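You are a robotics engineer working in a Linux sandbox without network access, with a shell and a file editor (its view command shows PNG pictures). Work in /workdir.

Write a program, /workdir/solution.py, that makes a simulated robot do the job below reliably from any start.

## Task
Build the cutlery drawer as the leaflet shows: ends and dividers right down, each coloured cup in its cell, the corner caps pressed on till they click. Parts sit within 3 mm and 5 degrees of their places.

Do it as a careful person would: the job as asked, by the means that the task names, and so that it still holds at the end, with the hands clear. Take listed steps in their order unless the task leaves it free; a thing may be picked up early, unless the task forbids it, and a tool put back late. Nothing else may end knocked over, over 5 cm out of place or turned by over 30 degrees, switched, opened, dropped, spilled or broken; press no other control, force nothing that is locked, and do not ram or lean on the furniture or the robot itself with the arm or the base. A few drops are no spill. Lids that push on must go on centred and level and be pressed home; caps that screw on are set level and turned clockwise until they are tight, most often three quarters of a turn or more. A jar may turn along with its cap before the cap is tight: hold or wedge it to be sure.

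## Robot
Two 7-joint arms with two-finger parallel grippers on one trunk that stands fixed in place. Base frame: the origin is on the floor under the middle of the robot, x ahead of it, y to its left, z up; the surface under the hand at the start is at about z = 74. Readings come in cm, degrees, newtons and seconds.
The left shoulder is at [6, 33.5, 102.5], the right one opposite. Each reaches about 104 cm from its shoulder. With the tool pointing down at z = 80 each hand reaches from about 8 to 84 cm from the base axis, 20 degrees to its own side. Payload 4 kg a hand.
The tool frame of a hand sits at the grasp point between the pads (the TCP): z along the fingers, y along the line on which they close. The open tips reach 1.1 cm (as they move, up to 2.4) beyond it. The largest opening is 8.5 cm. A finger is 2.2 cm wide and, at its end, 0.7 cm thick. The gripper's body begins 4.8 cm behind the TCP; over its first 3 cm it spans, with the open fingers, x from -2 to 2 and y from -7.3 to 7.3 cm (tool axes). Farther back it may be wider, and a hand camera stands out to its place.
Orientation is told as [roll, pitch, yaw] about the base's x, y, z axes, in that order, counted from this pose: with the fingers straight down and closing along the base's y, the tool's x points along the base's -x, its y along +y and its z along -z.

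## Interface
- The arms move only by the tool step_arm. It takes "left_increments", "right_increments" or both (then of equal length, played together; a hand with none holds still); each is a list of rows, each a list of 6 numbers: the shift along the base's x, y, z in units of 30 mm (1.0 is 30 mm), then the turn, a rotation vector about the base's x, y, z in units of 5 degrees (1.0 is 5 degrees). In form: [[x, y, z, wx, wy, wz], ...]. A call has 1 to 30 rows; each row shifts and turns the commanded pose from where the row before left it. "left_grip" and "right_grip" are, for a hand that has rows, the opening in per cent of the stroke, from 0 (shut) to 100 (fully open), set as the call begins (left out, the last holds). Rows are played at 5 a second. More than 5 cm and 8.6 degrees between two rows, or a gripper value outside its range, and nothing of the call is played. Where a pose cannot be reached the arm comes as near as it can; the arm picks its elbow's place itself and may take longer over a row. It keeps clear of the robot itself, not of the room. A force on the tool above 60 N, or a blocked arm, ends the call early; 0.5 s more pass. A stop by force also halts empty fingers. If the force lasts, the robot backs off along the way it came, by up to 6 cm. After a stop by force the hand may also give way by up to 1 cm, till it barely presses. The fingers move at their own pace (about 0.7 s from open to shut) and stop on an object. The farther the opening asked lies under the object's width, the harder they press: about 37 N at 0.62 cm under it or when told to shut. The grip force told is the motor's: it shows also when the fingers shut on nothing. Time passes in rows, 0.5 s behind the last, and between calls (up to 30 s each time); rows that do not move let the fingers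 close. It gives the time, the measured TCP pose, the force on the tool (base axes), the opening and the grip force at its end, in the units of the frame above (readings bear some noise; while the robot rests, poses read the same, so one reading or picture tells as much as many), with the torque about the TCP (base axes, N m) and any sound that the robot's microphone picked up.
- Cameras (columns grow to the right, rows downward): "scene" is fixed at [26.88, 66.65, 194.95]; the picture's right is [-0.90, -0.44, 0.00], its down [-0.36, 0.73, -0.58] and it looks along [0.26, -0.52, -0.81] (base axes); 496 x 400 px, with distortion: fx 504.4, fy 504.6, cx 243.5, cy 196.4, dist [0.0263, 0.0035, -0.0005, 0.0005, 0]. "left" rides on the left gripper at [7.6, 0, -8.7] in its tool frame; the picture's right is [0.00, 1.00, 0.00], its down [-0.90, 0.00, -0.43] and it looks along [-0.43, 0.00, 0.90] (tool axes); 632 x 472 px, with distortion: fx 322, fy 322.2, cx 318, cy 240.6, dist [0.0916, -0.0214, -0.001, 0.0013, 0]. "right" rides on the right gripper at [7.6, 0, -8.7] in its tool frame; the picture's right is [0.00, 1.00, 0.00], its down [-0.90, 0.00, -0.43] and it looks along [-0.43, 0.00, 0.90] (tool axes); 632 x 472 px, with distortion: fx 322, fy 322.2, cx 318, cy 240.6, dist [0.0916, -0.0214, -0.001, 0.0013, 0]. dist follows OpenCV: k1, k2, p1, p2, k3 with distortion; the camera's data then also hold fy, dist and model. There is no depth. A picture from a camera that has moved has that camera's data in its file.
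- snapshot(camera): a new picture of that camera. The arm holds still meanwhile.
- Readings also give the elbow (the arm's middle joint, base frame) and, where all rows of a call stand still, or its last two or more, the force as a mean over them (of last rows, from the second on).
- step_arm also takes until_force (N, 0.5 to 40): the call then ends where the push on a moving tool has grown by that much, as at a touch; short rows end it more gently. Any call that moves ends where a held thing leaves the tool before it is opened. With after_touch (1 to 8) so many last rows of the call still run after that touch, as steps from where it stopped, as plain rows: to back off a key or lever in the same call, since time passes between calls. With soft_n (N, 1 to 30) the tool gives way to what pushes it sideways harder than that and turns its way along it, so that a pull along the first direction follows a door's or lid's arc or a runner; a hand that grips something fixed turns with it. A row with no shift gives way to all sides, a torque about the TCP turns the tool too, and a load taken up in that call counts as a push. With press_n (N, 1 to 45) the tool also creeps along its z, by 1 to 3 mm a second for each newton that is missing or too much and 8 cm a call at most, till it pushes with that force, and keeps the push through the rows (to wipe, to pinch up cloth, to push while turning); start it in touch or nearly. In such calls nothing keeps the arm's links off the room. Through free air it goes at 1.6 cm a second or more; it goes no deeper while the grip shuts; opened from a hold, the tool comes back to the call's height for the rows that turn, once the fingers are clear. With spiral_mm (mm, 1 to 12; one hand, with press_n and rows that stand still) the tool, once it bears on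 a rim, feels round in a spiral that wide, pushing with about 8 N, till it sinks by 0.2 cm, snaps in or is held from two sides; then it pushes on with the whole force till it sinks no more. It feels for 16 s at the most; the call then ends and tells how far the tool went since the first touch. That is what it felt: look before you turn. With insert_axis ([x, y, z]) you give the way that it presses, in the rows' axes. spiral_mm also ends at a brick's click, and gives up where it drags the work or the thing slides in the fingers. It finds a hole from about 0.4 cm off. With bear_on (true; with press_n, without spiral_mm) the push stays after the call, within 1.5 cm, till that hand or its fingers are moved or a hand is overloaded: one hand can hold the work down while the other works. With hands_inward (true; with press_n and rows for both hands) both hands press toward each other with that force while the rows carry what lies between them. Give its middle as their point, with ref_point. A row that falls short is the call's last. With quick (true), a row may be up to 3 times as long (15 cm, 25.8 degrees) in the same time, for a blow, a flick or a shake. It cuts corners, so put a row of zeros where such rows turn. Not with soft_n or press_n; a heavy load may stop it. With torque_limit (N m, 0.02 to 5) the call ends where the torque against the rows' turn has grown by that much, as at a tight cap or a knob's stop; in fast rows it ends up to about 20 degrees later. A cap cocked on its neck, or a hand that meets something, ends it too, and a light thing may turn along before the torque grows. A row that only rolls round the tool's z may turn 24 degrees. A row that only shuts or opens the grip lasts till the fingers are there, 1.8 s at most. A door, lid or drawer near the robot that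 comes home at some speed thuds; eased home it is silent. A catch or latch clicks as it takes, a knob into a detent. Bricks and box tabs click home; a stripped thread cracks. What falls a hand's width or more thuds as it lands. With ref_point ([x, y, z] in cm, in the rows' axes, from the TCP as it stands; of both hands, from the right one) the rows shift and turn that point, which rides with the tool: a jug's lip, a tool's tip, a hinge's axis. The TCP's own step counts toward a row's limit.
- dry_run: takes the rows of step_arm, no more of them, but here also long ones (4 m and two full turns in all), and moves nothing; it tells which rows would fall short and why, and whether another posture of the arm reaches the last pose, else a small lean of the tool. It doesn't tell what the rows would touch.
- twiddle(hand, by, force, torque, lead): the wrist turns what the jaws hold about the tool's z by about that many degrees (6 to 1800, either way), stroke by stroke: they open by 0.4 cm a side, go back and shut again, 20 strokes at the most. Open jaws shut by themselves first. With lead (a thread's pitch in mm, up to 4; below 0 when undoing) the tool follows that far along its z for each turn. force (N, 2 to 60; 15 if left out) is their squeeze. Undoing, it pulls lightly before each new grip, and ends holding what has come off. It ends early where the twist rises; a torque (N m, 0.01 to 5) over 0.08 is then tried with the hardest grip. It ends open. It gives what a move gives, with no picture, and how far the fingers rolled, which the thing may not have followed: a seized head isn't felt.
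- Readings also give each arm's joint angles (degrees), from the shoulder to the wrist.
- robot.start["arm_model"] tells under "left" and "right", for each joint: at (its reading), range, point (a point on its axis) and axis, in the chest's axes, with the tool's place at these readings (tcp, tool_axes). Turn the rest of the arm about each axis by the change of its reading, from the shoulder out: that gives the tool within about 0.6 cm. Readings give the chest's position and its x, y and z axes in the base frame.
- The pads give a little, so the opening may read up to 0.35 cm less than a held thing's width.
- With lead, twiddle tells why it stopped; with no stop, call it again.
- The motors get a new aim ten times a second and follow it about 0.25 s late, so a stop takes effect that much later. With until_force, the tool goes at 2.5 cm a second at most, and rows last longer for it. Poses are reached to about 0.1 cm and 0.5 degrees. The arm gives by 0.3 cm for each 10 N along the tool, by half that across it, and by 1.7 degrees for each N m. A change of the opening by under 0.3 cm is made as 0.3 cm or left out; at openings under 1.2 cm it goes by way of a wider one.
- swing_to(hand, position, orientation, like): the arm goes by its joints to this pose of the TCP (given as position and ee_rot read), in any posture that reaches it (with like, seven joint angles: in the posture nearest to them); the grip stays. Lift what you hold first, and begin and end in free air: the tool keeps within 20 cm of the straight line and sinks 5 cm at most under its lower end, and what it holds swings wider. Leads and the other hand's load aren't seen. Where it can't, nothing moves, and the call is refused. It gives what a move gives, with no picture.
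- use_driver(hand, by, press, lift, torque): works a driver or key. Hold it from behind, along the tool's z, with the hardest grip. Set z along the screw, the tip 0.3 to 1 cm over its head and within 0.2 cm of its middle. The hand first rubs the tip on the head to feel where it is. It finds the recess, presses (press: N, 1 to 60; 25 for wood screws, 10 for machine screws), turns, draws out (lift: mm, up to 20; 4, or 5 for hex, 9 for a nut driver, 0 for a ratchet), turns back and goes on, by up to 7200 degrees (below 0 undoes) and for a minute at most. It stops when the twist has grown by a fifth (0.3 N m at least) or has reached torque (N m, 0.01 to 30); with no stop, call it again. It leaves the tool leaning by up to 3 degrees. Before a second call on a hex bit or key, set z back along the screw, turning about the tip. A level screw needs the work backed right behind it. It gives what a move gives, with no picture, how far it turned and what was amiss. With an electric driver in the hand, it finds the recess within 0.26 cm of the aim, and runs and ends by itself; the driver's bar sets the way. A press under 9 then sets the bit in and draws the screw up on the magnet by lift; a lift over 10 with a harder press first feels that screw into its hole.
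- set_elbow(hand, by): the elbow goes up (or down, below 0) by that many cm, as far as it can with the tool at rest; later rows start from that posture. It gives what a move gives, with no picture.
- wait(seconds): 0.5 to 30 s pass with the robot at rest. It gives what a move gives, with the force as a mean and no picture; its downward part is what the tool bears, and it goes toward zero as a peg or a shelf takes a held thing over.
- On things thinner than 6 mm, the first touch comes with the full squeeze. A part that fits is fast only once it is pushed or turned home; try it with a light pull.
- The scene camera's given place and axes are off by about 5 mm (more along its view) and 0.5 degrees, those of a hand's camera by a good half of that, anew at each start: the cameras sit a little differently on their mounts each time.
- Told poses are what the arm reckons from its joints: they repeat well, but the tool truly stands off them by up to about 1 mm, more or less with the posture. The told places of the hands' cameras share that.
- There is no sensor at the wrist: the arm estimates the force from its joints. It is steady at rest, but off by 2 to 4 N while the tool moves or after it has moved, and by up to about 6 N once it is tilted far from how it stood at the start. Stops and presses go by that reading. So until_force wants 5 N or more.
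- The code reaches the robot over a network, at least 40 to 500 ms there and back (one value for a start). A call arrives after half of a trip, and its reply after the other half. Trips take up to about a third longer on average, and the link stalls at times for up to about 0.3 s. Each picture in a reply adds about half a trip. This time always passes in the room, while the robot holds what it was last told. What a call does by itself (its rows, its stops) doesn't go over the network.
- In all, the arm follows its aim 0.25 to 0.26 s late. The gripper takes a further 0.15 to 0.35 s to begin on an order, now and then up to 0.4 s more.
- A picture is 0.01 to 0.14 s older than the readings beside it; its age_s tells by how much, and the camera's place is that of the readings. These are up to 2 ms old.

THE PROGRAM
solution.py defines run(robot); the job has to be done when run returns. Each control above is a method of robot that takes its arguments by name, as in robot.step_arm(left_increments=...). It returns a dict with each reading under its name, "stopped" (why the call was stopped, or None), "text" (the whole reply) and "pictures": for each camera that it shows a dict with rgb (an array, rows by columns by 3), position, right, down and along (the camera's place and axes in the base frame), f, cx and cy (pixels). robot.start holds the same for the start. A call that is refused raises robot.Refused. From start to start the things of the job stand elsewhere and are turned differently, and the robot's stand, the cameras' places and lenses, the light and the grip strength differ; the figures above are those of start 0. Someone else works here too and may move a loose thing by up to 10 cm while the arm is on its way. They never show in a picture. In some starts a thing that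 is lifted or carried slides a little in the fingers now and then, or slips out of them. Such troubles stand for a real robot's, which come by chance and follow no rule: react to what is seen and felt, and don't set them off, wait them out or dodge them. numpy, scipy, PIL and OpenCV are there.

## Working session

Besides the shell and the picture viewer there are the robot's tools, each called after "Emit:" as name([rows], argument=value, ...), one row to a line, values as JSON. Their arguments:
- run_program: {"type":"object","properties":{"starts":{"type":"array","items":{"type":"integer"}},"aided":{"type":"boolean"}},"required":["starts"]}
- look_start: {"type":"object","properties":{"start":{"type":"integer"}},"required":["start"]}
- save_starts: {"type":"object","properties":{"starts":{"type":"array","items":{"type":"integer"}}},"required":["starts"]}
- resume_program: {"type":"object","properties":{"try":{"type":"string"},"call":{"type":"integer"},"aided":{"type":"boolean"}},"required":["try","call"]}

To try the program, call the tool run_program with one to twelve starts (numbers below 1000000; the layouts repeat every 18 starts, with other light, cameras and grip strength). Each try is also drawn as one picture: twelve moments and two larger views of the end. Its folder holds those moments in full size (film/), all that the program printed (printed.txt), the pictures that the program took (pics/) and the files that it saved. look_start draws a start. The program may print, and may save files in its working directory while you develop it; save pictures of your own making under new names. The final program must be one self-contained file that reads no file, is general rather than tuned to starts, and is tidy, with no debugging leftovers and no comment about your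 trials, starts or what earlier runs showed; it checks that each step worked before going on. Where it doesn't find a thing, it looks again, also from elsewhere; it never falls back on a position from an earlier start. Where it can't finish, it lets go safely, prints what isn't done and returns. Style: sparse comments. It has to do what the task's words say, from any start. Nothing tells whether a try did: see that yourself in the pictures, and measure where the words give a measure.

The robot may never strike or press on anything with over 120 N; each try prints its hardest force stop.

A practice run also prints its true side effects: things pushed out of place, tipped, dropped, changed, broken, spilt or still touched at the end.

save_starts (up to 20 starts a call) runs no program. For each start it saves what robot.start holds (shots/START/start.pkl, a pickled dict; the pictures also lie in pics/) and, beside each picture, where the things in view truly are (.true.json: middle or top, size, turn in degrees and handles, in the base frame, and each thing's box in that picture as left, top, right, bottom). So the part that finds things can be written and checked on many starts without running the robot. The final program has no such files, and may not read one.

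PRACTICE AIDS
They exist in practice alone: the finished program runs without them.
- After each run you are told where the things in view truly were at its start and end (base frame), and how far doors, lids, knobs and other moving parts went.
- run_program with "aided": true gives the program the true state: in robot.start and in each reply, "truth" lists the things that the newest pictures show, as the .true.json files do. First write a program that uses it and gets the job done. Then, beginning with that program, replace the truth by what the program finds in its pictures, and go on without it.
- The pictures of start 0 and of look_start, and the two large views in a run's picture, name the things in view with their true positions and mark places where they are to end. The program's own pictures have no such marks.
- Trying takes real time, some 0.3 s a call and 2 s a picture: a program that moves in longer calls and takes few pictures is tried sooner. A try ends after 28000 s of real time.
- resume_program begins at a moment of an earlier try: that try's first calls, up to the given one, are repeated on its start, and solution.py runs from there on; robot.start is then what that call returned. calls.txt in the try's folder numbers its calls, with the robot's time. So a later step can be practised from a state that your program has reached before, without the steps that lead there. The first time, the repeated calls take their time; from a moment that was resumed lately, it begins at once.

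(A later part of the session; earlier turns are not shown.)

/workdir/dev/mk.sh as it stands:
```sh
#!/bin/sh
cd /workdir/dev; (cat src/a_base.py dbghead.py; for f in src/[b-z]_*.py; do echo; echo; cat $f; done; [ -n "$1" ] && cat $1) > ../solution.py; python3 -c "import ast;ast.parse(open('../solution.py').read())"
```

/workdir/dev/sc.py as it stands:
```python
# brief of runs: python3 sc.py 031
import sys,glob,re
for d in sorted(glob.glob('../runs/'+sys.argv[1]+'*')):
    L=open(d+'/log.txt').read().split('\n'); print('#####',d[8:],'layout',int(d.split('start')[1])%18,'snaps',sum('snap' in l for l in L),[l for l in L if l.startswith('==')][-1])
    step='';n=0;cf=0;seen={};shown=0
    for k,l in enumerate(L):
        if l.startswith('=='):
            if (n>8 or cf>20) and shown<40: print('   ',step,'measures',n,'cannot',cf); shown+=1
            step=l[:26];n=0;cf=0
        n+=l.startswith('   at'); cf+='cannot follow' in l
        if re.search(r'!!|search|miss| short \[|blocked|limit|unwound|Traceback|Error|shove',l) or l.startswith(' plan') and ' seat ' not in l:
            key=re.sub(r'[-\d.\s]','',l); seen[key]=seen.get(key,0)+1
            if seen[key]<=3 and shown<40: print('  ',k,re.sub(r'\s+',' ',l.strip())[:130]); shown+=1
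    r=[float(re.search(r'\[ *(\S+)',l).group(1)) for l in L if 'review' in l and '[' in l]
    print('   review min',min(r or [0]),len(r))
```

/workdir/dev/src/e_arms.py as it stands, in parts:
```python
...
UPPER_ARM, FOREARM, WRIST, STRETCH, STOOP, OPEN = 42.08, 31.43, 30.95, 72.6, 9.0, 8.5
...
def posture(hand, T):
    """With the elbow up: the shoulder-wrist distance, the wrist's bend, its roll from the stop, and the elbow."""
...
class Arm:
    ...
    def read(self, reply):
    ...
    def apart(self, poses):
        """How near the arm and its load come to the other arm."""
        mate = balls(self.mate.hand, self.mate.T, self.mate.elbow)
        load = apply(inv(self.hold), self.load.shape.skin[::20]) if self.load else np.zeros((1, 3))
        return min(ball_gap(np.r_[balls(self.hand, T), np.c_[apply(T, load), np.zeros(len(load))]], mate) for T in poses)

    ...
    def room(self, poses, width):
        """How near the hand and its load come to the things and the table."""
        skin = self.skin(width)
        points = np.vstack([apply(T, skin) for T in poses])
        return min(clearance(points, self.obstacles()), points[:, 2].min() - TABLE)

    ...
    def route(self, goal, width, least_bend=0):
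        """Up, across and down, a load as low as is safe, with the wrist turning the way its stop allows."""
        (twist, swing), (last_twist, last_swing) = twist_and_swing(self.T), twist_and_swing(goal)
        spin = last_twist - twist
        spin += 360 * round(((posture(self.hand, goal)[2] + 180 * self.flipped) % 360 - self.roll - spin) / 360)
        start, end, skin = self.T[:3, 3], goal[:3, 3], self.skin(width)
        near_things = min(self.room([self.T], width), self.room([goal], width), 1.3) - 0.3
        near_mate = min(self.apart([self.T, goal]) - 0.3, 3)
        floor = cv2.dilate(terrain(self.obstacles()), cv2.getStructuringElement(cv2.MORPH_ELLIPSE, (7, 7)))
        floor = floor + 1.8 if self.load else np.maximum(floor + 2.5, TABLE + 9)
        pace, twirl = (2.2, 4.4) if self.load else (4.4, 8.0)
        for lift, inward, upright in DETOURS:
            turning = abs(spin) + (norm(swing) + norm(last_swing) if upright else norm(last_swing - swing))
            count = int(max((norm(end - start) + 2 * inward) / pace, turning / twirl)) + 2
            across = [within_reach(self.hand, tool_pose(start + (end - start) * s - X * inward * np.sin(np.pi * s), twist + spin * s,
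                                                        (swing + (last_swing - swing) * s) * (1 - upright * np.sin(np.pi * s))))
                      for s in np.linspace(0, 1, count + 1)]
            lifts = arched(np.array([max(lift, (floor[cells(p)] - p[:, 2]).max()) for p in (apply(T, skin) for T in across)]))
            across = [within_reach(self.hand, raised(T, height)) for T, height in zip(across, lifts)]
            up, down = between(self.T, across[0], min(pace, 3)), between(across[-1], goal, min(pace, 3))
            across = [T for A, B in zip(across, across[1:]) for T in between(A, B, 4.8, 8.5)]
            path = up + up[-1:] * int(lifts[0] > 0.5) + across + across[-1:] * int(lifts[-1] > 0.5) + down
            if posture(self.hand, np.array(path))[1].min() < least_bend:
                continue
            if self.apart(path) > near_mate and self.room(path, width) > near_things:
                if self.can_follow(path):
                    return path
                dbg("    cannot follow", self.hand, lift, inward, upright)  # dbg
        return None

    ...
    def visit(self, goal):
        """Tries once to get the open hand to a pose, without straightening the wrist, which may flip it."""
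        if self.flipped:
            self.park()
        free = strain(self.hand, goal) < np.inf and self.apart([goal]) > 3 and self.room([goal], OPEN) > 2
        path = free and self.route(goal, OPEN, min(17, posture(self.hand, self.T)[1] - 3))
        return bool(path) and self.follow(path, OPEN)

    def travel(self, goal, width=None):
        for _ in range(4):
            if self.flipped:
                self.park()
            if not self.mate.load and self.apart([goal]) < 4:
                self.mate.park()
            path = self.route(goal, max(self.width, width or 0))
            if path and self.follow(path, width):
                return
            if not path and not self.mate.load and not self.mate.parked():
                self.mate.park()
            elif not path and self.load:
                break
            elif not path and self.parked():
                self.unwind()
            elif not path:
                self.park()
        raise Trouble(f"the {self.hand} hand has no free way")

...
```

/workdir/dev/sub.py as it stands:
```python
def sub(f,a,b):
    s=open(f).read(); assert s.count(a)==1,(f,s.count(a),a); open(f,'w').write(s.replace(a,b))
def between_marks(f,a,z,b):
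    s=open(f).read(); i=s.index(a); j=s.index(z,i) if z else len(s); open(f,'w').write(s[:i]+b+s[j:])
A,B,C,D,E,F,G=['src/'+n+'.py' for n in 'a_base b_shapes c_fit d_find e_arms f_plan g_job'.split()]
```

Emit:
resume_program(try="045_start82", call=207)

```text
start 82: the program ran to its end; ended at 574 s after 49 calls; force stops 0; side effects: none; picture: runs/046_start82/film.png
truly, at the start (base frame, cm): drawer shell middle [67.7, -1.8, 78.1], turned 85.0 degrees; drawer back middle [70.1, -32.0, 77.3], turned -98.0 degrees; cutlery drawer front middle [73.0, 26.5, 78.6], turned 83.0 degrees; cross divider middle [65.3, -39.8, 77.2], turned 3.0 degrees; long divider middle [45.6, -5.3, 77.2], turned -94.0 degrees; cross divider middle [65.6, -44.3, 77.2], turned 3.0 degrees; long divider middle [50.1, -5.5, 77.2], turned -94.0 degrees; drawer cup middle [72.2, 36.2, 77.3], turned -76.0 degrees; drawer cup middle [79.5, 49.1, 77.3], turned 6.0 degrees; drawer cup middle [53.8, 37.5, 77.3], turned -92.0 degrees; corner cap middle [46.8, 16.1, 74.6], turned 4.0 degrees; corner cap middle [49.8, 20.4, 74.6], turned 16.0 degrees; corner cap middle [53.5, -29.5, 74.6], turned 146.0 degrees; corner cap middle [46.9, -26.9, 74.6], turned 55.0 degrees; long stand middle [47.9, -5.4, 75.0], turned -94.0 degrees; short stand middle [65.4, -42.1, 75.0], turned 3.0 degrees
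truly, at the end (base frame, cm): drawer shell middle [67.6, -2.0, 78.1], turned 85.0 degrees; drawer back middle [69.1, 16.6, 78.1], turned -95.0 degrees; cutlery drawer front middle [65.7, -23.4, 79.4], turned 85.0 degrees; cross divider middle [68.0, 3.5, 77.5], turned -5.0 degrees; long divider middle [64.3, -1.7, 77.5], turned 85.0 degrees; cross divider middle [68.6, 9.9, 77.5], turned -5.0 degrees; long divider middle [70.7, -2.2, 77.5], turned 85.0 degrees; drawer cup middle [53.8, 37.5, 77.3], turned -92.0 degrees; corner cap middle [46.8, 16.1, 74.6], turned 4.0 degrees; corner cap middle [49.8, 20.4, 74.6], turned 16.0 degrees; corner cap middle [53.5, -29.5, 74.6], turned 146.0 degrees; corner cap middle [46.9, -26.9, 74.6], turned 55.0 degrees
True
```

```bash
cd /workdir/dev && cut -c1-200 ../runs/046_start82/log.txt | head -20; ./mk.sh
```

```text
== 0 a long divider clock 448.2 cpu 1
 plan a long divider 0.58 right seat 0.6 [70.74 -2.3  74.82]
    elbow off right 467.6 [ 46.2  -26.88 113.27] [ 27.94 -14.75 133.12] [  10.4   75.9  -96.8   71.2  -98.4 -117.4  175.5] [50.01 -5.22 90.19]
    travel miss right [ 0.18 -0.19  0.05 -1.1   4.34  7.78] 355.5 (array(60.94), np.float64(79.15624941884617), np.float64(222.4330694295597))
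    elbow off right 475.5 [  0.31 -63.01 131.51] [ 14.31 -45.57 141.95] [ -98.6   47.4  -85.5   87.7 -132.7  -88.3   78.3] [ 30.96 -69.92 100.01]
    unwound right [-58.7  21.2  -3.6  88.9   1.4  69.9   9.9]
   seen 2 long divider [50.2  -5.6  74.48] -93.55 0.97
   seen 3 long divider [50.23 -5.65 74.48] -93.5 0.96
   round [ 0.09 -0.02  0.03 -0.12 -0.25  0.16]
   gripped 0.6 0.6
   seen 5 shell [67.74 -2.16 74.07] 85.02 0.97
   in hand 0.96 [ 0.06 -0.01  0.08 -0.16 -0.72  0.3 ] [ 0.07 -0.16  0.06 -0.05 -0.26 -0.02] [67.74 -2.16 74.07]
   at 9.07 9.02 0.34 [ 0.19 -0.22 -9.04  0.11  0.52 -0.22]
   seen 7 shell [67.73 -2.18 74.08] 85.05 0.97
   in hand 0.95 [ 0.   -0.01  0.01  0.07  0.07  0.05] [ 0.07 -0.18  0.06 -0.07 -0.27  0.01] [67.73 -2.18 74.08]
   at 7.53 7.51 0.09 [ 0.03  0.02 -7.52  0.01 -0.15  0.19]
   in hand 0.91 [ 0.   -0.01 -0.01 -0.07 -0.06  0.09] [ 0.08 -0.15  0.05 -0.08 -0.26 -0.03] [67.73 -2.16 74.06]
   at 5.77 5.75 0.05 [ 0.01  0.03 -5.76  0.05  0.29 -0.11]
   in hand 0.95 [ 0.    0.02 -0.04 -0.07  0.09 -0.08] [ 0.07 -0.19  0.03 -0.04 -0.2  -0.01] [67.72 -2.16 74.06]
   at 3.14 3.0 0.04 [-0.02 -0.02 -3.07  0.19 -0.37  0.01]
```

```bash
cd /workdir/dev && python3 - <<'E'
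exec(open('sub.py').read())
sub(E,"""        path = free and self.route(goal, OPEN, min(17, posture(self.hand, self.T)[1] - 3))
""","""        path = free and self.route(goal, OPEN, 17)
""")
sub(E,"""            if posture(self.hand, np.array(path))[1].min() < least_bend:
                continue
            if self.apart(path) > near_mate and self.room(path, width) > near_things:
""","""            bends = posture(self.hand, np.array([self.T] + path))[1]
            bent = bends.min() >= min(least_bend, bends[0] - 3, bends[-1] - 3)
            if bent and self.apart(path) > near_mate and self.room(path, width) > near_things:
""")
sub(E,"""            path = self.route(goal, max(self.width, width or 0))
""","""            widest = max(self.width, width or 0)
            path = self.route(goal, widest, 14) or self.route(goal, widest)
""")
E
./mk.sh
```

```text
(no output)
```

Emit:
run_program(starts=[83,84,85,86,87,88,89,90,91,92,93,94])

```text
start 83: the program ran to its end; ended at 1263 s after 559 calls; force stops 0; side effects: none; picture: runs/047_start83/film.png
truly, at the start (base frame, cm): drawer shell middle [76.8, -1.5, 78.1], turned -100.0 degrees; drawer back middle [77.1, -27.5, 77.3], turned -92.0 degrees; cutlery drawer front middle [75.2, 30.3, 78.6], turned -89.0 degrees; cross divider middle [70.1, -35.3, 77.2], turned -27.0 degrees; long divider middle [50.7, -1.4, 77.2], turned -95.0 degrees; cross divider middle [68.0, -39.3, 77.2], turned -27.0 degrees; long divider middle [55.1, -1.8, 77.2], turned -95.0 degrees; drawer cup middle [69.1, 46.1, 77.3], turned -72.0 degrees; drawer cup middle [79.9, 41.3, 77.3], turned -104.0 degrees; drawer cup middle [57.0, 39.3, 77.3], turned 37.0 degrees; corner cap middle [50.8, 27.4, 74.6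], turned -22.0 degrees; corner cap middle [56.9, 28.0, 74.6], turned 153.0 degrees; corner cap middle [53.8, -24.0, 74.6], turned -8.0 degrees; corner cap middle [54.4, -42.3, 74.6], turned 85.0 degrees; long stand middle [52.9, -1.6, 75.0], turned -95.0 degrees; short stand middle [69.0, -37.3, 75.0], turned -27.0 degrees
truly, at the end (base frame, cm): drawer shell middle [77.0, -1.5, 78.1], turned -100.0 degrees; drawer back middle [73.8, -19.8, 78.1], turned 80.0 degrees; cutlery drawer front middle [80.5, 19.8, 79.4], turned -100.0 degrees; cross divider middle [74.9, -13.2, 77.5], turned -10.0 degrees; long divider middle [80.1, -2.0, 77.5], turned -100.0 degrees; cross divider middle [76.0, -6.9, 77.5], turned -10.0 degrees; long divider middle [73.8, -0.9, 77.5], turned -100.0 degrees; drawer cup middle [68.2, -15.2, 78.1], turned -10.0 degrees; drawer cup middle [74.5, -16.3, 78.1], turned 170.0 degrees; drawer cup middle [80.8, -17.5, 78.1], turned -10.0 degrees; corner cap middle [70.1, 18.6, 82.2], turned 8.0 degrees; corner cap middle [90.0, 15.2, 82.2], turned -96.0 degrees; corner cap middle [83.8, -21.5, 82.2], turned -42.0 degrees; corner cap middle [63.9, -18.1, 82.2], turned -108.0 degrees; long stand middle [52.9, -1.6, 75.0], turned -95.0 degrees; short stand middle [69.0, -37.3, 75.0], turned -27.0 degrees
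Trying again with a corner cap: the corner cap slipped out.

start 84: the program ran to its end; ended at 1285 s after 539 calls; force stops 0; side effects: none; picture: runs/047_start84/film.png
truly, at the start (base frame, cm): drawer shell middle [67.8, -5.6, 78.1], turned -79.0 degrees; drawer back middle [67.6, -31.0, 77.3], turned -90.0 degrees; cutlery drawer front middle [59.8, 27.5, 78.6], turned -85.0 degrees; cross divider middle [73.5, -38.5, 77.2], turned 19.0 degrees; long divider middle [45.3, 0.8, 77.2], turned -91.0 degrees; cross divider middle [74.9, -42.8, 77.2], turned 19.0 degrees; long divider middle [49.8, 0.7, 77.2], turned -91.0 degrees; drawer cup middle [61.0, 36.5, 77.3], turned -90.0 degrees; drawer cup middle [74.1, 45.4, 77.3], turned -157.0 degrees; drawer cup middle [46.8, 38.8, 77.3], turned 170.0 degrees; corner cap middle [41.4, 24.7, 74.6], turned 52.0 degrees; corner cap middle [40.4, 18.6, 74.6], turned -134.0 degrees; corner cap middle [54.4, -34.6, 74.6], turned 11.0 degrees; corner cap middle [58.7, -37.8, 74.6], turned 13.0 degrees; long stand middle [47.6, 0.8, 75.0], turned -91.0 degrees; short stand middle [74.2, -40.7, 75.0], turned 19.0 degrees
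truly, at the end (base frame, cm): drawer shell middle [67.8, -5.7, 78.1], turned -79.0 degrees; drawer back middle [71.5, -23.9, 78.1], turned 101.0 degrees; cutlery drawer front middle [63.6, 15.4, 79.4], turned -79.0 degrees; cross divider middle [70.2, -17.3, 77.5], turned 11.0 degrees; long divider middle [64.7, -6.3, 77.5], turned -79.0 degrees; cross divider middle [68.9, -11.0, 77.5], turned 11.0 degrees; long divider middle [71.0, -5.0, 77.5], turned -79.0 degrees; drawer cup middle [64.5, -21.8, 78.1], turned 101.0 degrees; drawer cup middle [70.8, -20.6, 78.1], turned -168.0 degrees; drawer cup middle [77.0, -19.2, 78.1], turned 102.0 degrees; corner cap middle [54.3, 10.6, 82.2], turned 53.0 degrees; corner cap middle [74.1, 14.5, 82.2], turned 28.0 degrees; corner cap middle [61.5, -25.9, 82.2], turned 40.0 degrees; corner cap middle [81.4, -22.0, 82.2], turned -35.0 degrees; long stand middle [47.5, 0.8, 75.0], turned -91.0 degrees

start 85: the program ran to its end; ended at 1104 s after 511 calls; force stops 0; side effects: none; picture: runs/047_start85/film.png
truly, at the start (base frame, cm): drawer shell middle [65.6, -7.6, 78.1], turned -93.0 degrees; drawer back middle [69.0, -31.3, 77.3], turned -88.0 degrees; cutlery drawer front middle [69.4, 18.9, 78.6], turned -93.0 degrees; cross divider middle [65.7, -40.7, 77.2], turned 27.0 degrees; long divider middle [40.6, -2.7, 77.2], turned -87.0 degrees; cross divider middle [67.7, -44.7, 77.2], turned 27.0 degrees; long divider middle [45.1, -2.4, 77.2], turned -87.0 degrees; drawer cup middle [59.9, 47.9, 77.3], turned -48.0 degrees; drawer cup middle [68.6, 37.6, 77.3], turned -27.0 degrees; drawer cup middle [52.4, 34.0, 77.3], turned 4.0 degrees; corner cap middle [51.9, 25.1, 74.6],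 turned 141.0 degrees; corner cap middle [43.0, 26.8, 74.6], turned 140.0 degrees; corner cap middle [42.4, -29.0, 74.6], turned -134.0 degrees; corner cap middle [55.6, -32.7, 74.6], turned 179.0 degrees; long stand middle [42.9, -2.5, 75.0], turned -87.0 degrees; short stand middle [66.7, -42.7, 75.0], turned 27.0 degrees
truly, at the end (base frame, cm): drawer shell middle [65.6, -7.5, 78.1], turned -93.0 degrees; drawer back middle [64.7, -26.0, 78.1], turned 87.0 degrees; cutlery drawer front middle [66.8, 14.0, 79.4], turned -93.0 degrees; cross divider middle [65.0, -19.3, 77.5], turned -3.0 degrees; long divider middle [62.5, -7.3, 77.5], turned -93.0 degrees; cross divider middle [65.4, -13.0, 77.5], turned -3.0 degrees; long divider middle [68.9, -7.6, 77.5], turned -93.0 degrees; drawer cup middle [58.5, -22.2, 78.1], turned -2.0 degrees; drawer cup middle [64.9, -22.5, 78.1], turned -93.0 degrees; drawer cup middle [71.3, -22.9, 78.1], turned -4.0 degrees; corner cap middle [76.7, 10.5, 82.2], turned -176.0 degrees; corner cap middle [56.6, 11.6, 82.2], turned 160.0 degrees; corner cap middle [54.5, -25.5, 82.2], turned -77.0 degrees; corner cap middle [74.7, -26.6, 82.2], turned -75.0 degrees; long stand middle [42.9, -2.5, 75.0], turned -87.0 degrees

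start 86: the program ran to its end; ended at 1333 s after 549 calls; force stops 0; side effects: none; picture: runs/047_start86/film.png
truly, at the start (base frame, cm): drawer shell middle [68.2, 0.1, 78.1], turned 97.0 degrees; drawer back middle [72.3, -29.2, 77.3], turned -101.0 degrees; cutlery drawer front middle [76.0, 29.8, 78.6], turned -87.0 degrees; cross divider middle [59.7, -40.1, 77.2], turned -19.0 degrees; long divider middle [43.1, -10.2, 77.2], turned -80.0 degrees; cross divider middle [58.3, -44.3, 77.2], turned -19.0 degrees; long divider middle [47.5, -9.4, 77.2], turned -80.0 degrees; drawer cup middle [57.0, 31.6, 77.3], turned -46.0 degrees; drawer cup middle [71.6, 47.4, 77.3], turned -134.0 degrees; drawer cup middle [52.1, 42.9, 77.3], turned 97.0 degrees; corner cap middle [47.7, 27.4, 74.6], turned -77.0 degrees; corner cap middle [43.8, 22.4, 74.6], turned -153.0 degrees; corner cap middle [58.7, -24.7, 74.6], turned 144.0 degrees; corner cap middle [52.6, -31.5, 74.6], turned -67.0 degrees; long stand middle [45.3, -9.8, 75.0], turned -80.0 degrees; short stand middle [59.0, -42.2, 75.0], turned -19.0 degrees
truly, at the end (base frame, cm): drawer shell middle [68.2, 0.1, 78.1], turned 97.0 degrees; drawer back middle [66.0, 18.6, 78.1], turned -83.0 degrees; cutlery drawer front middle [70.7, -21.3, 79.4], turned 97.0 degrees; cross divider middle [67.5, 5.6, 77.5], turned 7.0 degrees; long divider middle [71.3, 0.4, 77.5], turned 97.0 degrees; cross divider middle [66.8, 11.9, 77.5], turned -173.0 degrees; long divider middle [65.0, -0.3, 77.5], turned 97.0 degrees; drawer cup middle [72.8, 15.9, 78.1], turned 6.0 degrees; drawer cup middle [66.3, 15.1, 78.1], turned -173.0 degrees; drawer cup middle [60.0, 14.4, 78.1], turned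 96.0 degrees; corner cap middle [55.9, 17.4, 82.2], turned -47.0 degrees; corner cap middle [76.0, 19.8, 82.2], turned 115.0 degrees; corner cap middle [60.3, -19.6, 82.2], turned -16.0 degrees; corner cap middle [80.4, -17.2, 82.2], turned 4.0 degrees; long stand middle [45.2, -9.8, 75.0], turned -80.0 degrees
Trying again with a cross divider: the right hand has no free way.
Trying again with a cross divider: the right hand has no free way.
Trying again with a cross divider: the right hand has no free way.
Trying again with a cross divider: the right hand has no free way.
Trying again with a cross divider: the right hand has no free way.
Trying again with a cross divider: the right hand has no free way.
Trying again with a cross divider: the right hand has no free way.

start 87: the program ran to its end; ended at 1422 s after 598 calls; force stops 0; side effects: none; picture: runs/047_start87/film.png
truly, at the start (base frame, cm): drawer shell middle [73.2, -4.6, 78.1], turned -94.0 degrees; drawer back middle [75.7, -31.3, 77.3], turned -91.0 degrees; cutlery drawer front middle [75.9, 22.0, 78.6], turned 92.0 degrees; cross divider middle [66.8, -39.7, 77.2], turned -15.0 degrees; long divider middle [49.3, -6.2, 77.2], turned -91.0 degrees; cross divider middle [65.6, -44.1, 77.2], turned -15.0 degrees; long divider middle [53.8, -6.3, 77.2], turned -91.0 degrees; drawer cup middle [72.4, 40.9, 77.3], turned 38.0 degrees; drawer cup middle [89.9, 35.3, 77.3], turned 154.0 degrees; drawer cup middle [55.5, 46.1, 77.3], turned -122.0 degrees; corner cap middle [51.5, 39.1, 74.6], turned -158.0 degrees; corner cap middle [55.5, 29.3, 74.6], turned 65.0 degrees; corner cap middle [52.2, -27.7, 74.6], turned 44.0 degrees; corner cap middle [58.8, -29.7, 74.6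], turned 108.0 degrees; long stand middle [51.5, -6.2, 75.0], turned -91.0 degrees
truly, at the end (base frame, cm): drawer shell middle [73.3, -4.6, 78.1], turned -94.0 degrees; drawer back middle [72.0, -23.2, 78.1], turned 86.0 degrees; cutlery drawer front middle [74.7, 16.8, 79.4], turned -94.0 degrees; cross divider middle [72.9, -10.1, 77.5], turned -4.0 degrees; long divider middle [70.1, -4.4, 77.5], turned -94.0 degrees; cross divider middle [72.5, -16.5, 77.6], turned -4.0 degrees; long divider middle [76.5, -4.8, 77.5], turned -94.0 degrees; drawer cup middle [65.9, -19.2, 78.1], turned -5.0 degrees; drawer cup middle [72.4, -19.7, 78.1], turned 176.0 degrees; drawer cup middle [78.7, -20.2, 78.1], turned 86.0 degrees; corner cap middle [64.5, 14.6, 82.2], turned -162.0 degrees; corner cap middle [84.6, 13.2, 82.2], turned 10.0 degrees; corner cap middle [61.9, -22.5, 82.2], turned 0.0 degrees; corner cap middle [82.1, -23.9, 82.2], turned 44.0 degrees; long stand middle [51.5, -6.2, 75.0], turned -91.0 degrees; short stand middle [66.2, -41.9, 75.0], turned -15.0 degrees
Trying again with the red cup: the red cup is not where it was.

start 88: the program ran to its end; ended at 1314 s after 594 calls; force stops 0; side effects: none; picture: runs/047_start88/film.png
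truly, at the start (base frame, cm): drawer shell middle [67.2, -7.3, 78.1], turned -86.0 degrees; drawer back middle [62.1, -31.7, 77.3], turned -92.0 degrees; cutlery drawer front middle [64.2, 20.2, 78.6], turned -96.0 degrees; cross divider middle [61.5, -37.9, 77.2], turned -8.0 degrees; long divider middle [43.9, -9.3, 77.2], turned -85.0 degrees; cross divider middle [60.9, -42.4, 77.2], turned -8.0 degrees; long divider middle [48.4, -8.9, 77.2], turned -85.0 degrees; drawer cup middle [49.9, 32.9, 77.3], turned 64.0 degrees; drawer cup middle [78.9, 36.4, 77.3], turned 31.0 degrees; drawer cup middle [46.5, 46.1, 77.3], turned 120.0 degrees; corner cap middle [40.3, 27.0, 74.6], turned 161.0 degrees; corner cap middle [44.0, 17.1, 74.6], turned -145.0 degrees; corner cap middle [39.1, -32.9, 74.6], turned -172.0 degrees; corner cap middle [45.8, -40.1, 74.6], turned -77.0 degrees; long stand middle [46.2, -9.1, 75.0], turned -85.0 degrees; short stand middle [61.2, -40.1, 75.0], turned -8.0 degrees
truly, at the end (base frame, cm): drawer shell middle [67.2, -7.3, 78.1], turned -86.0 degrees; drawer back middle [68.4, -25.9, 78.1], turned 94.0 degrees; cutlery drawer front middle [65.8, 14.1, 79.4], turned -86.0 degrees; cross divider middle [67.6, -12.8, 77.5], turned 4.0 degrees; long divider middle [64.0, -7.5, 77.5], turned -86.0 degrees; cross divider middle [68.0, -19.2, 77.5], turned 4.0 degrees; long divider middle [70.4, -7.1, 77.5], turned -86.0 degrees; drawer cup middle [61.8, -22.8, 78.1], turned 94.0 degrees; drawer cup middle [68.2, -22.4, 78.1], turned -86.0 degrees; drawer cup middle [74.6, -21.9, 78.1], turned -86.0 degrees; corner cap middle [55.9, 10.6, 82.2], turned -83.0 degrees; corner cap middle [76.1, 11.9, 82.2], turned 24.0 degrees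; corner cap middle [58.3, -26.5, 82.2], turned 172.0 degrees; corner cap middle [78.4, -25.2, 82.2], turned 59.0 degrees; long stand middle [46.2, -9.1, 75.0], turned -85.0 degrees; short stand middle [61.2, -40.1, 75.0], turned -8.0 degrees
Trying again with the yellow cup: the yellow cup is not where it was.

start 89: the program ran to its end; ended at 1263 s after 574 calls; force stops 0; side effects: none; picture: runs/047_start89/film.png
truly, at the start (base frame, cm): drawer shell middle [67.8, -16.3, 78.1], turned -89.0 degrees; drawer back middle [65.3, -40.8, 77.3], turned -88.0 degrees; cutlery drawer front middle [68.1, 13.3, 78.6], turned 103.0 degrees; cross divider middle [67.0, -51.3, 77.2], turned 34.0 degrees; long divider middle [43.9, -17.5, 77.2], turned -76.0 degrees; cross divider middle [69.5, -55.1, 77.2], turned 34.0 degrees; long divider middle [48.2, -16.5, 77.2], turned -76.0 degrees; drawer cup middle [62.0, 26.2, 77.3], turned -93.0 degrees; drawer cup middle [85.8, 19.8, 77.3], turned -95.0 degrees; drawer cup middle [46.1, 26.5, 77.3], turned 70.0 degrees; corner cap middle [51.8, 8.8, 74.6], turned 17.0 degrees; corner cap middle [40.1, 12.3, 74.6], turned -133.0 degrees; corner cap middle [54.3, -44.7, 74.6], turned 9.0 degrees; corner cap middle [47.4, -61.0, 74.6], turned 126.0 degrees; short stand middle [68.2, -53.2, 75.0], turned 34.0 degrees; long stand middle [46.0, -17.0, 75.0], turned -76.0 degrees
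truly, at the end (base frame, cm): drawer shell middle [67.8, -16.2, 78.1], turned -89.0 degrees; drawer back middle [68.0, -34.8, 78.1], turned 91.0 degrees; cutlery drawer front middle [67.6, 5.3, 79.4], turned -89.0 degrees; cross divider middle [67.9, -28.1, 77.6], turned 1.0 degrees; long divider middle [64.6, -16.2, 77.5], turned -89.0 degrees; cross divider middle [67.9, -21.7, 77.5], turned 1.0 degrees; long divider middle [71.0, -16.2, 77.5], turned -89.0 degrees; drawer cup middle [61.6, -31.3, 78.1], turned 90.0 degrees; drawer cup middle [68.0, -31.3, 78.1], turned -90.0 degrees; drawer cup middle [74.3, -31.2, 78.1], turned 0.0 degrees; corner cap middle [77.7, 2.5, 82.2], turned 169.0 degrees; corner cap middle [57.5, 2.3, 82.2], turned -132.0 degrees; corner cap middle [78.1, -34.7, 82.2], turned 100.0 degrees; corner cap middle [57.9, -34.9, 82.2], turned -93.0 degrees; long stand middle [46.1, -17.0, 75.0], turned -76.0 degrees

start 90: the program ran to its end; ended at 3259 s after 1256 calls; force stops 0; side effects: none; picture: runs/047_start90/film.png
truly, at the start (base frame, cm): drawer shell middle [71.0, -10.9, 78.1], turned -90.0 degrees; drawer back middle [77.4, -36.9, 77.3], turned -92.0 degrees; cutlery drawer front middle [67.7, 18.6, 78.6], turned -112.0 degrees; cross divider middle [66.5, -46.3, 77.2], turned -25.0 degrees; long divider middle [49.7, -13.0, 77.2], turned -100.0 degrees; cross divider middle [64.6, -50.4, 77.2], turned -25.0 degrees; long divider middle [54.1, -13.7, 77.2], turned -100.0 degrees; drawer cup middle [64.6, 35.4, 77.3], turned -90.0 degrees; drawer cup middle [82.0, 32.3, 77.3], turned -98.0 degrees; drawer cup middle [54.3, 32.4, 77.3], turned -111.0 degrees; corner cap middle [47.8, 15.5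, 74.6], turned 176.0 degrees; corner cap middle [50.1, 10.3, 74.6], turned 159.0 degrees; corner cap middle [57.3, -35.9, 74.6], turned 12.0 degrees; corner cap middle [45.1, -41.8, 74.6], turned 98.0 degrees; short stand middle [65.5, -48.3, 75.0], turned -25.0 degrees; long stand middle [51.9, -13.4, 75.0], turned -100.0 degrees
truly, at the end (base frame, cm): drawer shell middle [71.0, -10.9, 78.1], turned -91.0 degrees; drawer back middle [70.8, -29.5, 78.1], turned 89.0 degrees; cutlery drawer front middle [71.2, 10.6, 79.4], turned -91.0 degrees; cross divider middle [70.8, -22.8, 77.6], turned -1.0 degrees; long divider middle [49.7, -13.0, 77.2], turned -100.0 degrees; cross divider middle [61.5, -53.5, 74.3], turned -25.0 degrees; long divider middle [54.1, -13.7, 77.2], turned -100.0 degrees; drawer cup middle [64.6, 35.4, 77.3], turned -90.0 degrees; drawer cup middle [82.0, 32.3, 77.3], turned -98.0 degrees; drawer cup middle [54.3, 32.4, 77.3], turned -111.0 degrees; corner cap middle [47.8, 15.5, 74.6], turned 176.0 degrees; corner cap middle [50.1, 10.3, 74.6], turned 159.0 degrees; corner cap middle [57.3, -35.9, 74.6], turned 12.0 degrees; corner cap middle [45.1, -41.8, 74.6], turned 98.0 degrees; long stand middle [51.9, -13.4, 75.0], turned -100.0 degrees
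Trying again with a cross divider: the cross divider slipped out.
Trying again with a cross divider: there is no way to bring the cross divider to its place.
Trying again with a cross divider: the cross divider is not to be found.
Trying again with a cross divider: the cross divider is not to be found.
Trying again with a cross divider: the cross divider is not to be found.
Trying again with a cross divider: the cross divider is not to be found.
Trying again with a cross divider: the cross divider is not to be found.
Trying again with a cross divider: the cross divider is not to be found.
Trying again with a cross divider: the cross divider is not to be found.
Trying again with a cross divider: the cross divider is not to be found.
Trying again with a cross divider: the cross divider is not to be found.
Trying again with a cross divider: the cross divider is not to be found.
Trying again with a cross divider: the cross divider is not to be found.
Trying again with a cross divider: the cross divider is not to be found.
Not done: a cross divider is not in its place.
Not done: a long divider is not in its place.
Not done: a long divider is not in its place.
Not done: the teal cup is not in its place.
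Not done: the yellow cup is not in its place.
Not done: the red cup is not in its place.
Not done: a corner cap is not in its place.
Not done: a corner cap is not in its place.
Not done: a corner cap is not in its place.
Not done: a corner cap is not in its place.

start 91: the program ran to its end; ended at 1202 s after 591 calls; force stops 0; side effects: none; picture: runs/047_start91/film.png
truly, at the start (base frame, cm): drawer shell middle [65.5, -2.0, 78.1], turned -85.0 degrees; drawer back middle [63.0, -25.5, 77.3], turned -90.0 degrees; cutlery drawer front middle [65.1, 29.1, 78.6], turned -104.0 degrees; cross divider middle [66.8, -33.2, 77.2], turned -27.0 degrees; long divider middle [42.1, 8.0, 77.2], turned -98.0 degrees; cross divider middle [64.8, -37.2, 77.2], turned -27.0 degrees; long divider middle [46.6, 7.3, 77.2], turned -98.0 degrees; drawer cup middle [62.9, 45.5, 77.3], turned 87.0 degrees; drawer cup middle [76.6, 41.3, 77.3], turned -85.0 degrees; drawer cup middle [49.1, 45.8, 77.3], turned 88.0 degrees; corner cap middle [55.3, 43.0, 74.6], turned -141.0 degrees; corner cap middle [42.8, 30.6, 74.6], turned -2.0 degrees; corner cap middle [40.9, -18.4, 74.6], turned -166.0 degrees; corner cap middle [45.7, -30.5, 74.6], turned -28.0 degrees; long stand middle [44.3, 7.7, 75.0], turned -98.0 degrees
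truly, at the end (base frame, cm): drawer shell middle [65.5, -2.0, 78.1], turned -85.0 degrees; drawer back middle [67.4, -20.5, 78.1], turned 95.0 degrees; cutlery drawer front middle [63.5, 19.4, 79.4], turned -85.0 degrees; cross divider middle [66.7, -13.8, 77.5], turned 6.0 degrees; long divider middle [68.7, -1.7, 77.5], turned -85.0 degrees; cross divider middle [66.1, -7.5, 77.5], turned 6.0 degrees; long divider middle [62.4, -2.3, 77.5], turned -85.0 degrees; drawer cup middle [60.7, -17.6, 78.1], turned -84.0 degrees; drawer cup middle [67.1, -17.1, 78.1], turned -175.0 degrees; drawer cup middle [73.4, -16.4, 78.1], turned 6.0 degrees; corner cap middle [73.8, 17.5, 82.2], turned -7.0 degrees; corner cap middle [53.7, 15.6, 82.2], turned 95.0 degrees; corner cap middle [57.3, -21.5, 82.2], turned -91.0 degrees; corner cap middle [77.4, -19.6, 82.2], turned 80.0 degrees; long stand middle [44.3, 7.7, 75.0], turned -98.0 degrees; short stand middle [65.8, -35.2, 75.0], turned -27.0 degrees
Trying again with the front: the front is not where it was.

start 92: the program ran to its end; ended at 1246 s after 567 calls; force stops 0; side effects: none; picture: runs/047_start92/film.png
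truly, at the start (base frame, cm): drawer shell middle [60.2, -8.2, 78.1], turned -106.0 degrees; drawer back middle [65.4, -35.2, 77.3], turned -81.0 degrees; cutlery drawer front middle [53.8, 21.1, 78.6], turned -82.0 degrees; cross divider middle [62.2, -45.1, 77.2], turned 8.0 degrees; long divider middle [34.9, -12.0, 77.2], turned -91.0 degrees; cross divider middle [62.8, -49.6, 77.2], turned 8.0 degrees; long divider middle [39.4, -12.1, 77.2], turned -91.0 degrees; drawer cup middle [54.8, 37.6, 77.3], turned -61.0 degrees; drawer cup middle [80.6, 21.3, 77.3], turned 152.0 degrees; drawer cup middle [39.3, 36.7, 77.3], turned 90.0 degrees; corner cap middle [37.3, 20.9, 74.6], turned 54.0 degrees; corner cap middle [35.5, 12.2, 74.6], turned -118.0 degrees; corner cap middle [50.2, -40.2, 74.6], turned -77.0 degrees; corner cap middle [38.7, -51.4, 74.6], turned -78.0 degrees; short stand middle [62.5, -47.3, 75.0], turned 8.0 degrees; long stand middle [37.2, -12.0, 75.0], turned -91.0 degrees
truly, at the end (base frame, cm): drawer shell middle [60.2, -7.9, 78.1], turned -106.0 degrees; drawer back middle [55.2, -25.7, 78.1], turned 74.0 degrees; cutlery drawer front middle [66.1, 12.8, 79.4], turned -106.0 degrees; cross divider middle [57.0, -19.3, 77.5], turned -16.0 degrees; long divider middle [57.1, -7.0, 77.5], turned -106.0 degrees; cross divider middle [58.7, -13.1, 77.5], turned -16.0 degrees; long divider middle [63.3, -8.7, 77.5], turned -106.0 degrees; drawer cup middle [50.0, -20.7, 78.1], turned -16.0 degrees; drawer cup middle [56.1, -22.4, 78.1], turned 165.0 degrees; drawer cup middle [62.3, -24.1, 78.1], turned 75.0 degrees; corner cap middle [55.6, 12.8, 82.2], turned -22.0 degrees; corner cap middle [75.0, 7.3, 82.2], turned -42.0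 degrees; corner cap middle [64.9, -28.5, 82.2], turned -109.0 degrees; corner cap middle [45.5, -23.0, 82.2], turned -70.0 degrees; long stand middle [37.1, -12.0, 75.0], turned -91.0 degrees
Trying again with the front: the front is not where it was.

start 93: the program ran to its end; ended at 1191 s after 530 calls; force stops 0; side effects: none; picture: runs/047_start93/film.png
truly, at the start (base frame, cm): drawer shell middle [62.3, -11.9, 78.1], turned 78.0 degrees; drawer back middle [58.0, -35.5, 77.3], turned -90.0 degrees; cutlery drawer front middle [60.9, 21.9, 78.6], turned -85.0 degrees; cross divider middle [61.7, -44.2, 77.2], turned 33.0 degrees; long divider middle [37.8, -9.7, 77.2], turned -89.0 degrees; cross divider middle [64.1, -47.9, 77.2], turned 33.0 degrees; long divider middle [42.3, -9.6, 77.2], turned -89.0 degrees; drawer cup middle [60.1, 31.8, 77.3], turned -93.0 degrees; drawer cup middle [82.7, 31.7, 77.3], turned 141.0 degrees; drawer cup middle [45.0, 38.1, 77.3], turned 21.0 degrees; corner cap middle [36.6, 25.9, 74.6], turned -119.0 degrees; corner cap middle [59.1, 13.8, 74.6], turned 84.0 degrees; corner cap middle [50.4, -43.9, 74.6], turned 48.0 degrees; corner cap middle [35.7, -34.4, 74.6], turned -23.0 degrees; long stand middle [40.1, -9.7, 75.0], turned -89.0 degrees; short stand middle [62.9, -46.0, 75.0], turned 33.0 degrees
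truly, at the end (base frame, cm): drawer shell middle [62.2, -11.8, 78.1], turned 78.0 degrees; drawer back middle [66.0, 6.5, 78.1], turned -102.0 degrees; cutlery drawer front middle [57.9, -32.8, 79.4], turned 78.0 degrees; cross divider middle [63.3, -6.4, 77.5], turned -12.0 degrees; long divider middle [65.3, -12.4, 77.5], turned 78.0 degrees; cross divider middle [64.6, -0.1, 77.5], turned -12.0 degrees; long divider middle [59.1, -11.1, 77.5], turned 78.0 degrees; drawer cup middle [71.6, 1.7, 78.1], turned 168.0 degrees; drawer cup middle [65.2, 3.1, 78.1], turned 169.0 degrees; drawer cup middle [59.0, 4.3, 78.1], turned -13.0 degrees; corner cap middle [75.9, 4.4, 82.2], turned 133.0 degrees; corner cap middle [56.1, 8.5, 82.2], turned 122.0 degrees; corner cap middle [48.6, -28.0, 82.2], turned -13.0 degrees; corner cap middle [68.4, -32.0, 82.2], turned -123.0 degrees; long stand middle [40.1, -9.7, 75.0], turned -89.0 degrees

start 94: the program ran to its end; ended at 1344 s after 547 calls; force stops 0; side effects: none; picture: runs/047_start94/film.png
truly, at the start (base frame, cm): drawer shell middle [61.2, -15.0, 78.1], turned 79.0 degrees; drawer back middle [61.8, -42.8, 77.3], turned -92.0 degrees; cutlery drawer front middle [60.1, 14.1, 78.6], turned -97.0 degrees; cross divider middle [57.7, -50.6, 77.2], turned 14.0 degrees; long divider middle [35.3, -17.5, 77.2], turned -91.0 degrees; cross divider middle [58.8, -55.0, 77.2], turned 14.0 degrees; long divider middle [39.8, -17.6, 77.2], turned -91.0 degrees; drawer cup middle [55.6, 26.5, 77.3], turned -21.0 degrees; drawer cup middle [74.6, 29.9, 77.3], turned -129.0 degrees; drawer cup middle [41.8, 21.8, 77.3], turned -101.0 degrees; corner cap middle [39.6, 13.8, 74.6],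 turned -29.0 degrees; corner cap middle [33.4, 4.0, 74.6], turned 59.0 degrees; corner cap middle [45.4, -40.6, 74.6], turned -69.0 degrees; corner cap middle [36.8, -42.2, 74.6], turned 135.0 degrees; short stand middle [58.2, -52.8, 75.0], turned 14.0 degrees; long stand middle [37.5, -17.5, 75.0], turned -91.0 degrees
truly, at the end (base frame, cm): drawer shell middle [61.3, -14.9, 78.1], turned 79.0 degrees; drawer back middle [64.9, 3.4, 78.1], turned -101.0 degrees; cutlery drawer front middle [57.0, -36.0, 79.4], turned 79.0 degrees; cross divider middle [62.3, -9.5, 77.5], turned -11.0 degrees; long divider middle [64.3, -15.6, 77.5], turned 79.0 degrees; cross divider middle [63.6, -3.3, 77.6], turned -11.0 degrees; long divider middle [58.1, -14.3, 77.5], turned 79.0 degrees; drawer cup middle [70.5, -1.3, 78.1], turned -101.0 degrees; drawer cup middle [64.2, -0.2, 78.1], turned 169.0 degrees; drawer cup middle [58.0, 1.0, 78.1], turned -11.0 degrees; corner cap middle [55.1, 5.3, 82.2], turned 161.0 degrees; corner cap middle [74.9, 1.3, 82.2], turned -39.0 degrees; corner cap middle [47.7, -31.2, 82.2], turned 20.0 degrees; corner cap middle [67.5, -35.1, 82.2], turned 56.0 degrees; long stand middle [37.5, -17.5, 75.0], turned -91.0 degrees
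Trying again with the yellow cup: the yellow cup has slid too far in the fingers.
```

```bash
cd /workdir/dev; python3 sc.py 047
```

```text
##### 047_start83 layout 11 snaps 4 == 13 a corner cap clock 1133.0 cpu 250
   19 plan the back 6.33 right table 1.2 [ 68. -28. 74.]
   214 !! the corner cap slipped out
   216 search 148 5 corner cap 0.87 [ 54.07 -24.01 74.6 ] -8.21 0.0
   review min 21.36 13
##### 047_start84 layout 12 snaps 4 == 12 a corner cap clock 1139.1 cpu 234
   19 plan the back 5.53 right table 1.2 [ 56. -28. 74.]
   review min 21.48 13
##### 047_start85 layout 13 snaps 4 == 12 a corner cap clock 970.6 cpu 229
   19 plan the back 5.37 right table 1.2 [ 48. -32. 74.]
   review min 11.55 13
##### 047_start86 layout 14 snaps 4 == 19 a corner cap clock 1180.5 cpu 292
   39 plan the front 9.58 left table 1.6 [68. 40. 74.]
   68 !! the right hand has no free way
   71 !! the right hand has no free way
   74 !! the right hand has no free way
   review min 14.87 13
##### 047_start87 layout 15 snaps 4 == 13 a corner cap clock 1284.6 cpu 260
   19 plan the back 6.05 right table 1.2 [ 72. -32. 74.]
   46 plan the front 5.23 left table 1.6 [68. 32. 74.]
   158 plan the teal cup 4.44 left table 5.6 [52. 20. 74.]
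   207 !! the red cup is not where it was
   209 search 144 5 red cup 0.79 [73.77 33.31 77.29] 38.78 0.01
   review min 20.49 13
##### 047_start88 layout 16 snaps 4 == 13 a corner cap clock 1179.5 cpu 256
   19 plan the back 11.34 right table 1.2 [ 60. -32. 74.]
   158 plan the teal cup 5.28 left table 5.6 [56. 24. 74.]
   185 !! the yellow cup is not where it was
   187 search 128 5 yellow cup 0.89 [86.79 35.18 77.31] 120.64 0.01
   review min 16.35 13
##### 047_start89 layout 17 snaps 4 == 12 a corner cap clock 1135.7 cpu 248
   19 plan the back 4.69 right table 1.2 [ 48. -48. 74.]
    == 5 a long divider clock  measures 10 cannot 0
   180 plan the yellow cup 5.44 left table 5.6 [48. 20. 74.]
   review min 24.38 13
##### 047_start90 layout 0 snaps 0 == 16 a cross divider clock 2994.7 cpu 2963
   19 plan the back 6.09 right table 1.2 [ 72. -40. 74.]
   73 !! the cross divider slipped out
   75 search 50 5 cross divider 0.72 [ 61.46 -53.49 74.3 ] -24.71 90.0
   76 search 55 10 cross divider 0.73 [ 61.47 -53.43 74.29] 155.24 90.0
   78 !! there is no way to bring the cross divider to its place
   80 search 61 6 cross divider 0.0
   81 search 67 12 cross divider 0.0
   82 search 79 24 cross divider 0.0
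   106 !! the cross divider is not to be found
   111 !! the cross divider is not to be found
   116 !! the cross divider is not to be found
   review min 144.99 3
##### 047_start91 layout 1 snaps 4 == 13 a corner cap clock 1096.5 cpu 311
   19 plan the back 4.85 right table 1.2 [ 52. -24. 74.]
    == 0 the back clock 58.0 c measures 5 cannot 40
   90 !! the front is not where it was
   92 search 36 5 front 0.92 [62.19 34.05 78.56] -103.44 0.05
   review min 28.0 13
##### 047_start92 layout 2 snaps 4 == 13 a corner cap clock 1107.1 cpu 328
   42 !! the front is not where it was
   44 search 33 6 front 0.93 [61.98 25.95 78.56] -82.29 0.06
    == 2 the front clock 177.1 measures 11 cannot 0
   255 unwound left [-58.2 21.2 -3.1 88.8 1.3 70. 10.1]
   review min 14.05 13
##### 047_start93 layout 3 snaps 4 == 12 a corner cap clock 1071.7 cpu 265
    == 10 a corner cap clock 8 measures 13 cannot 0
   review min 16.5 13
##### 047_start94 layout 4 snaps 4 == 13 a corner cap clock 1217.3 cpu 257
   174 !! the yellow cup has slid too far in the fingers
   176 plan the yellow cup 3.56 left table 5.6 [64. 16. 74.]
   267 unwound left [-57.8 21.1 -2.4 89. 1. 69.8 10.1]
   review min 15.18 13
```

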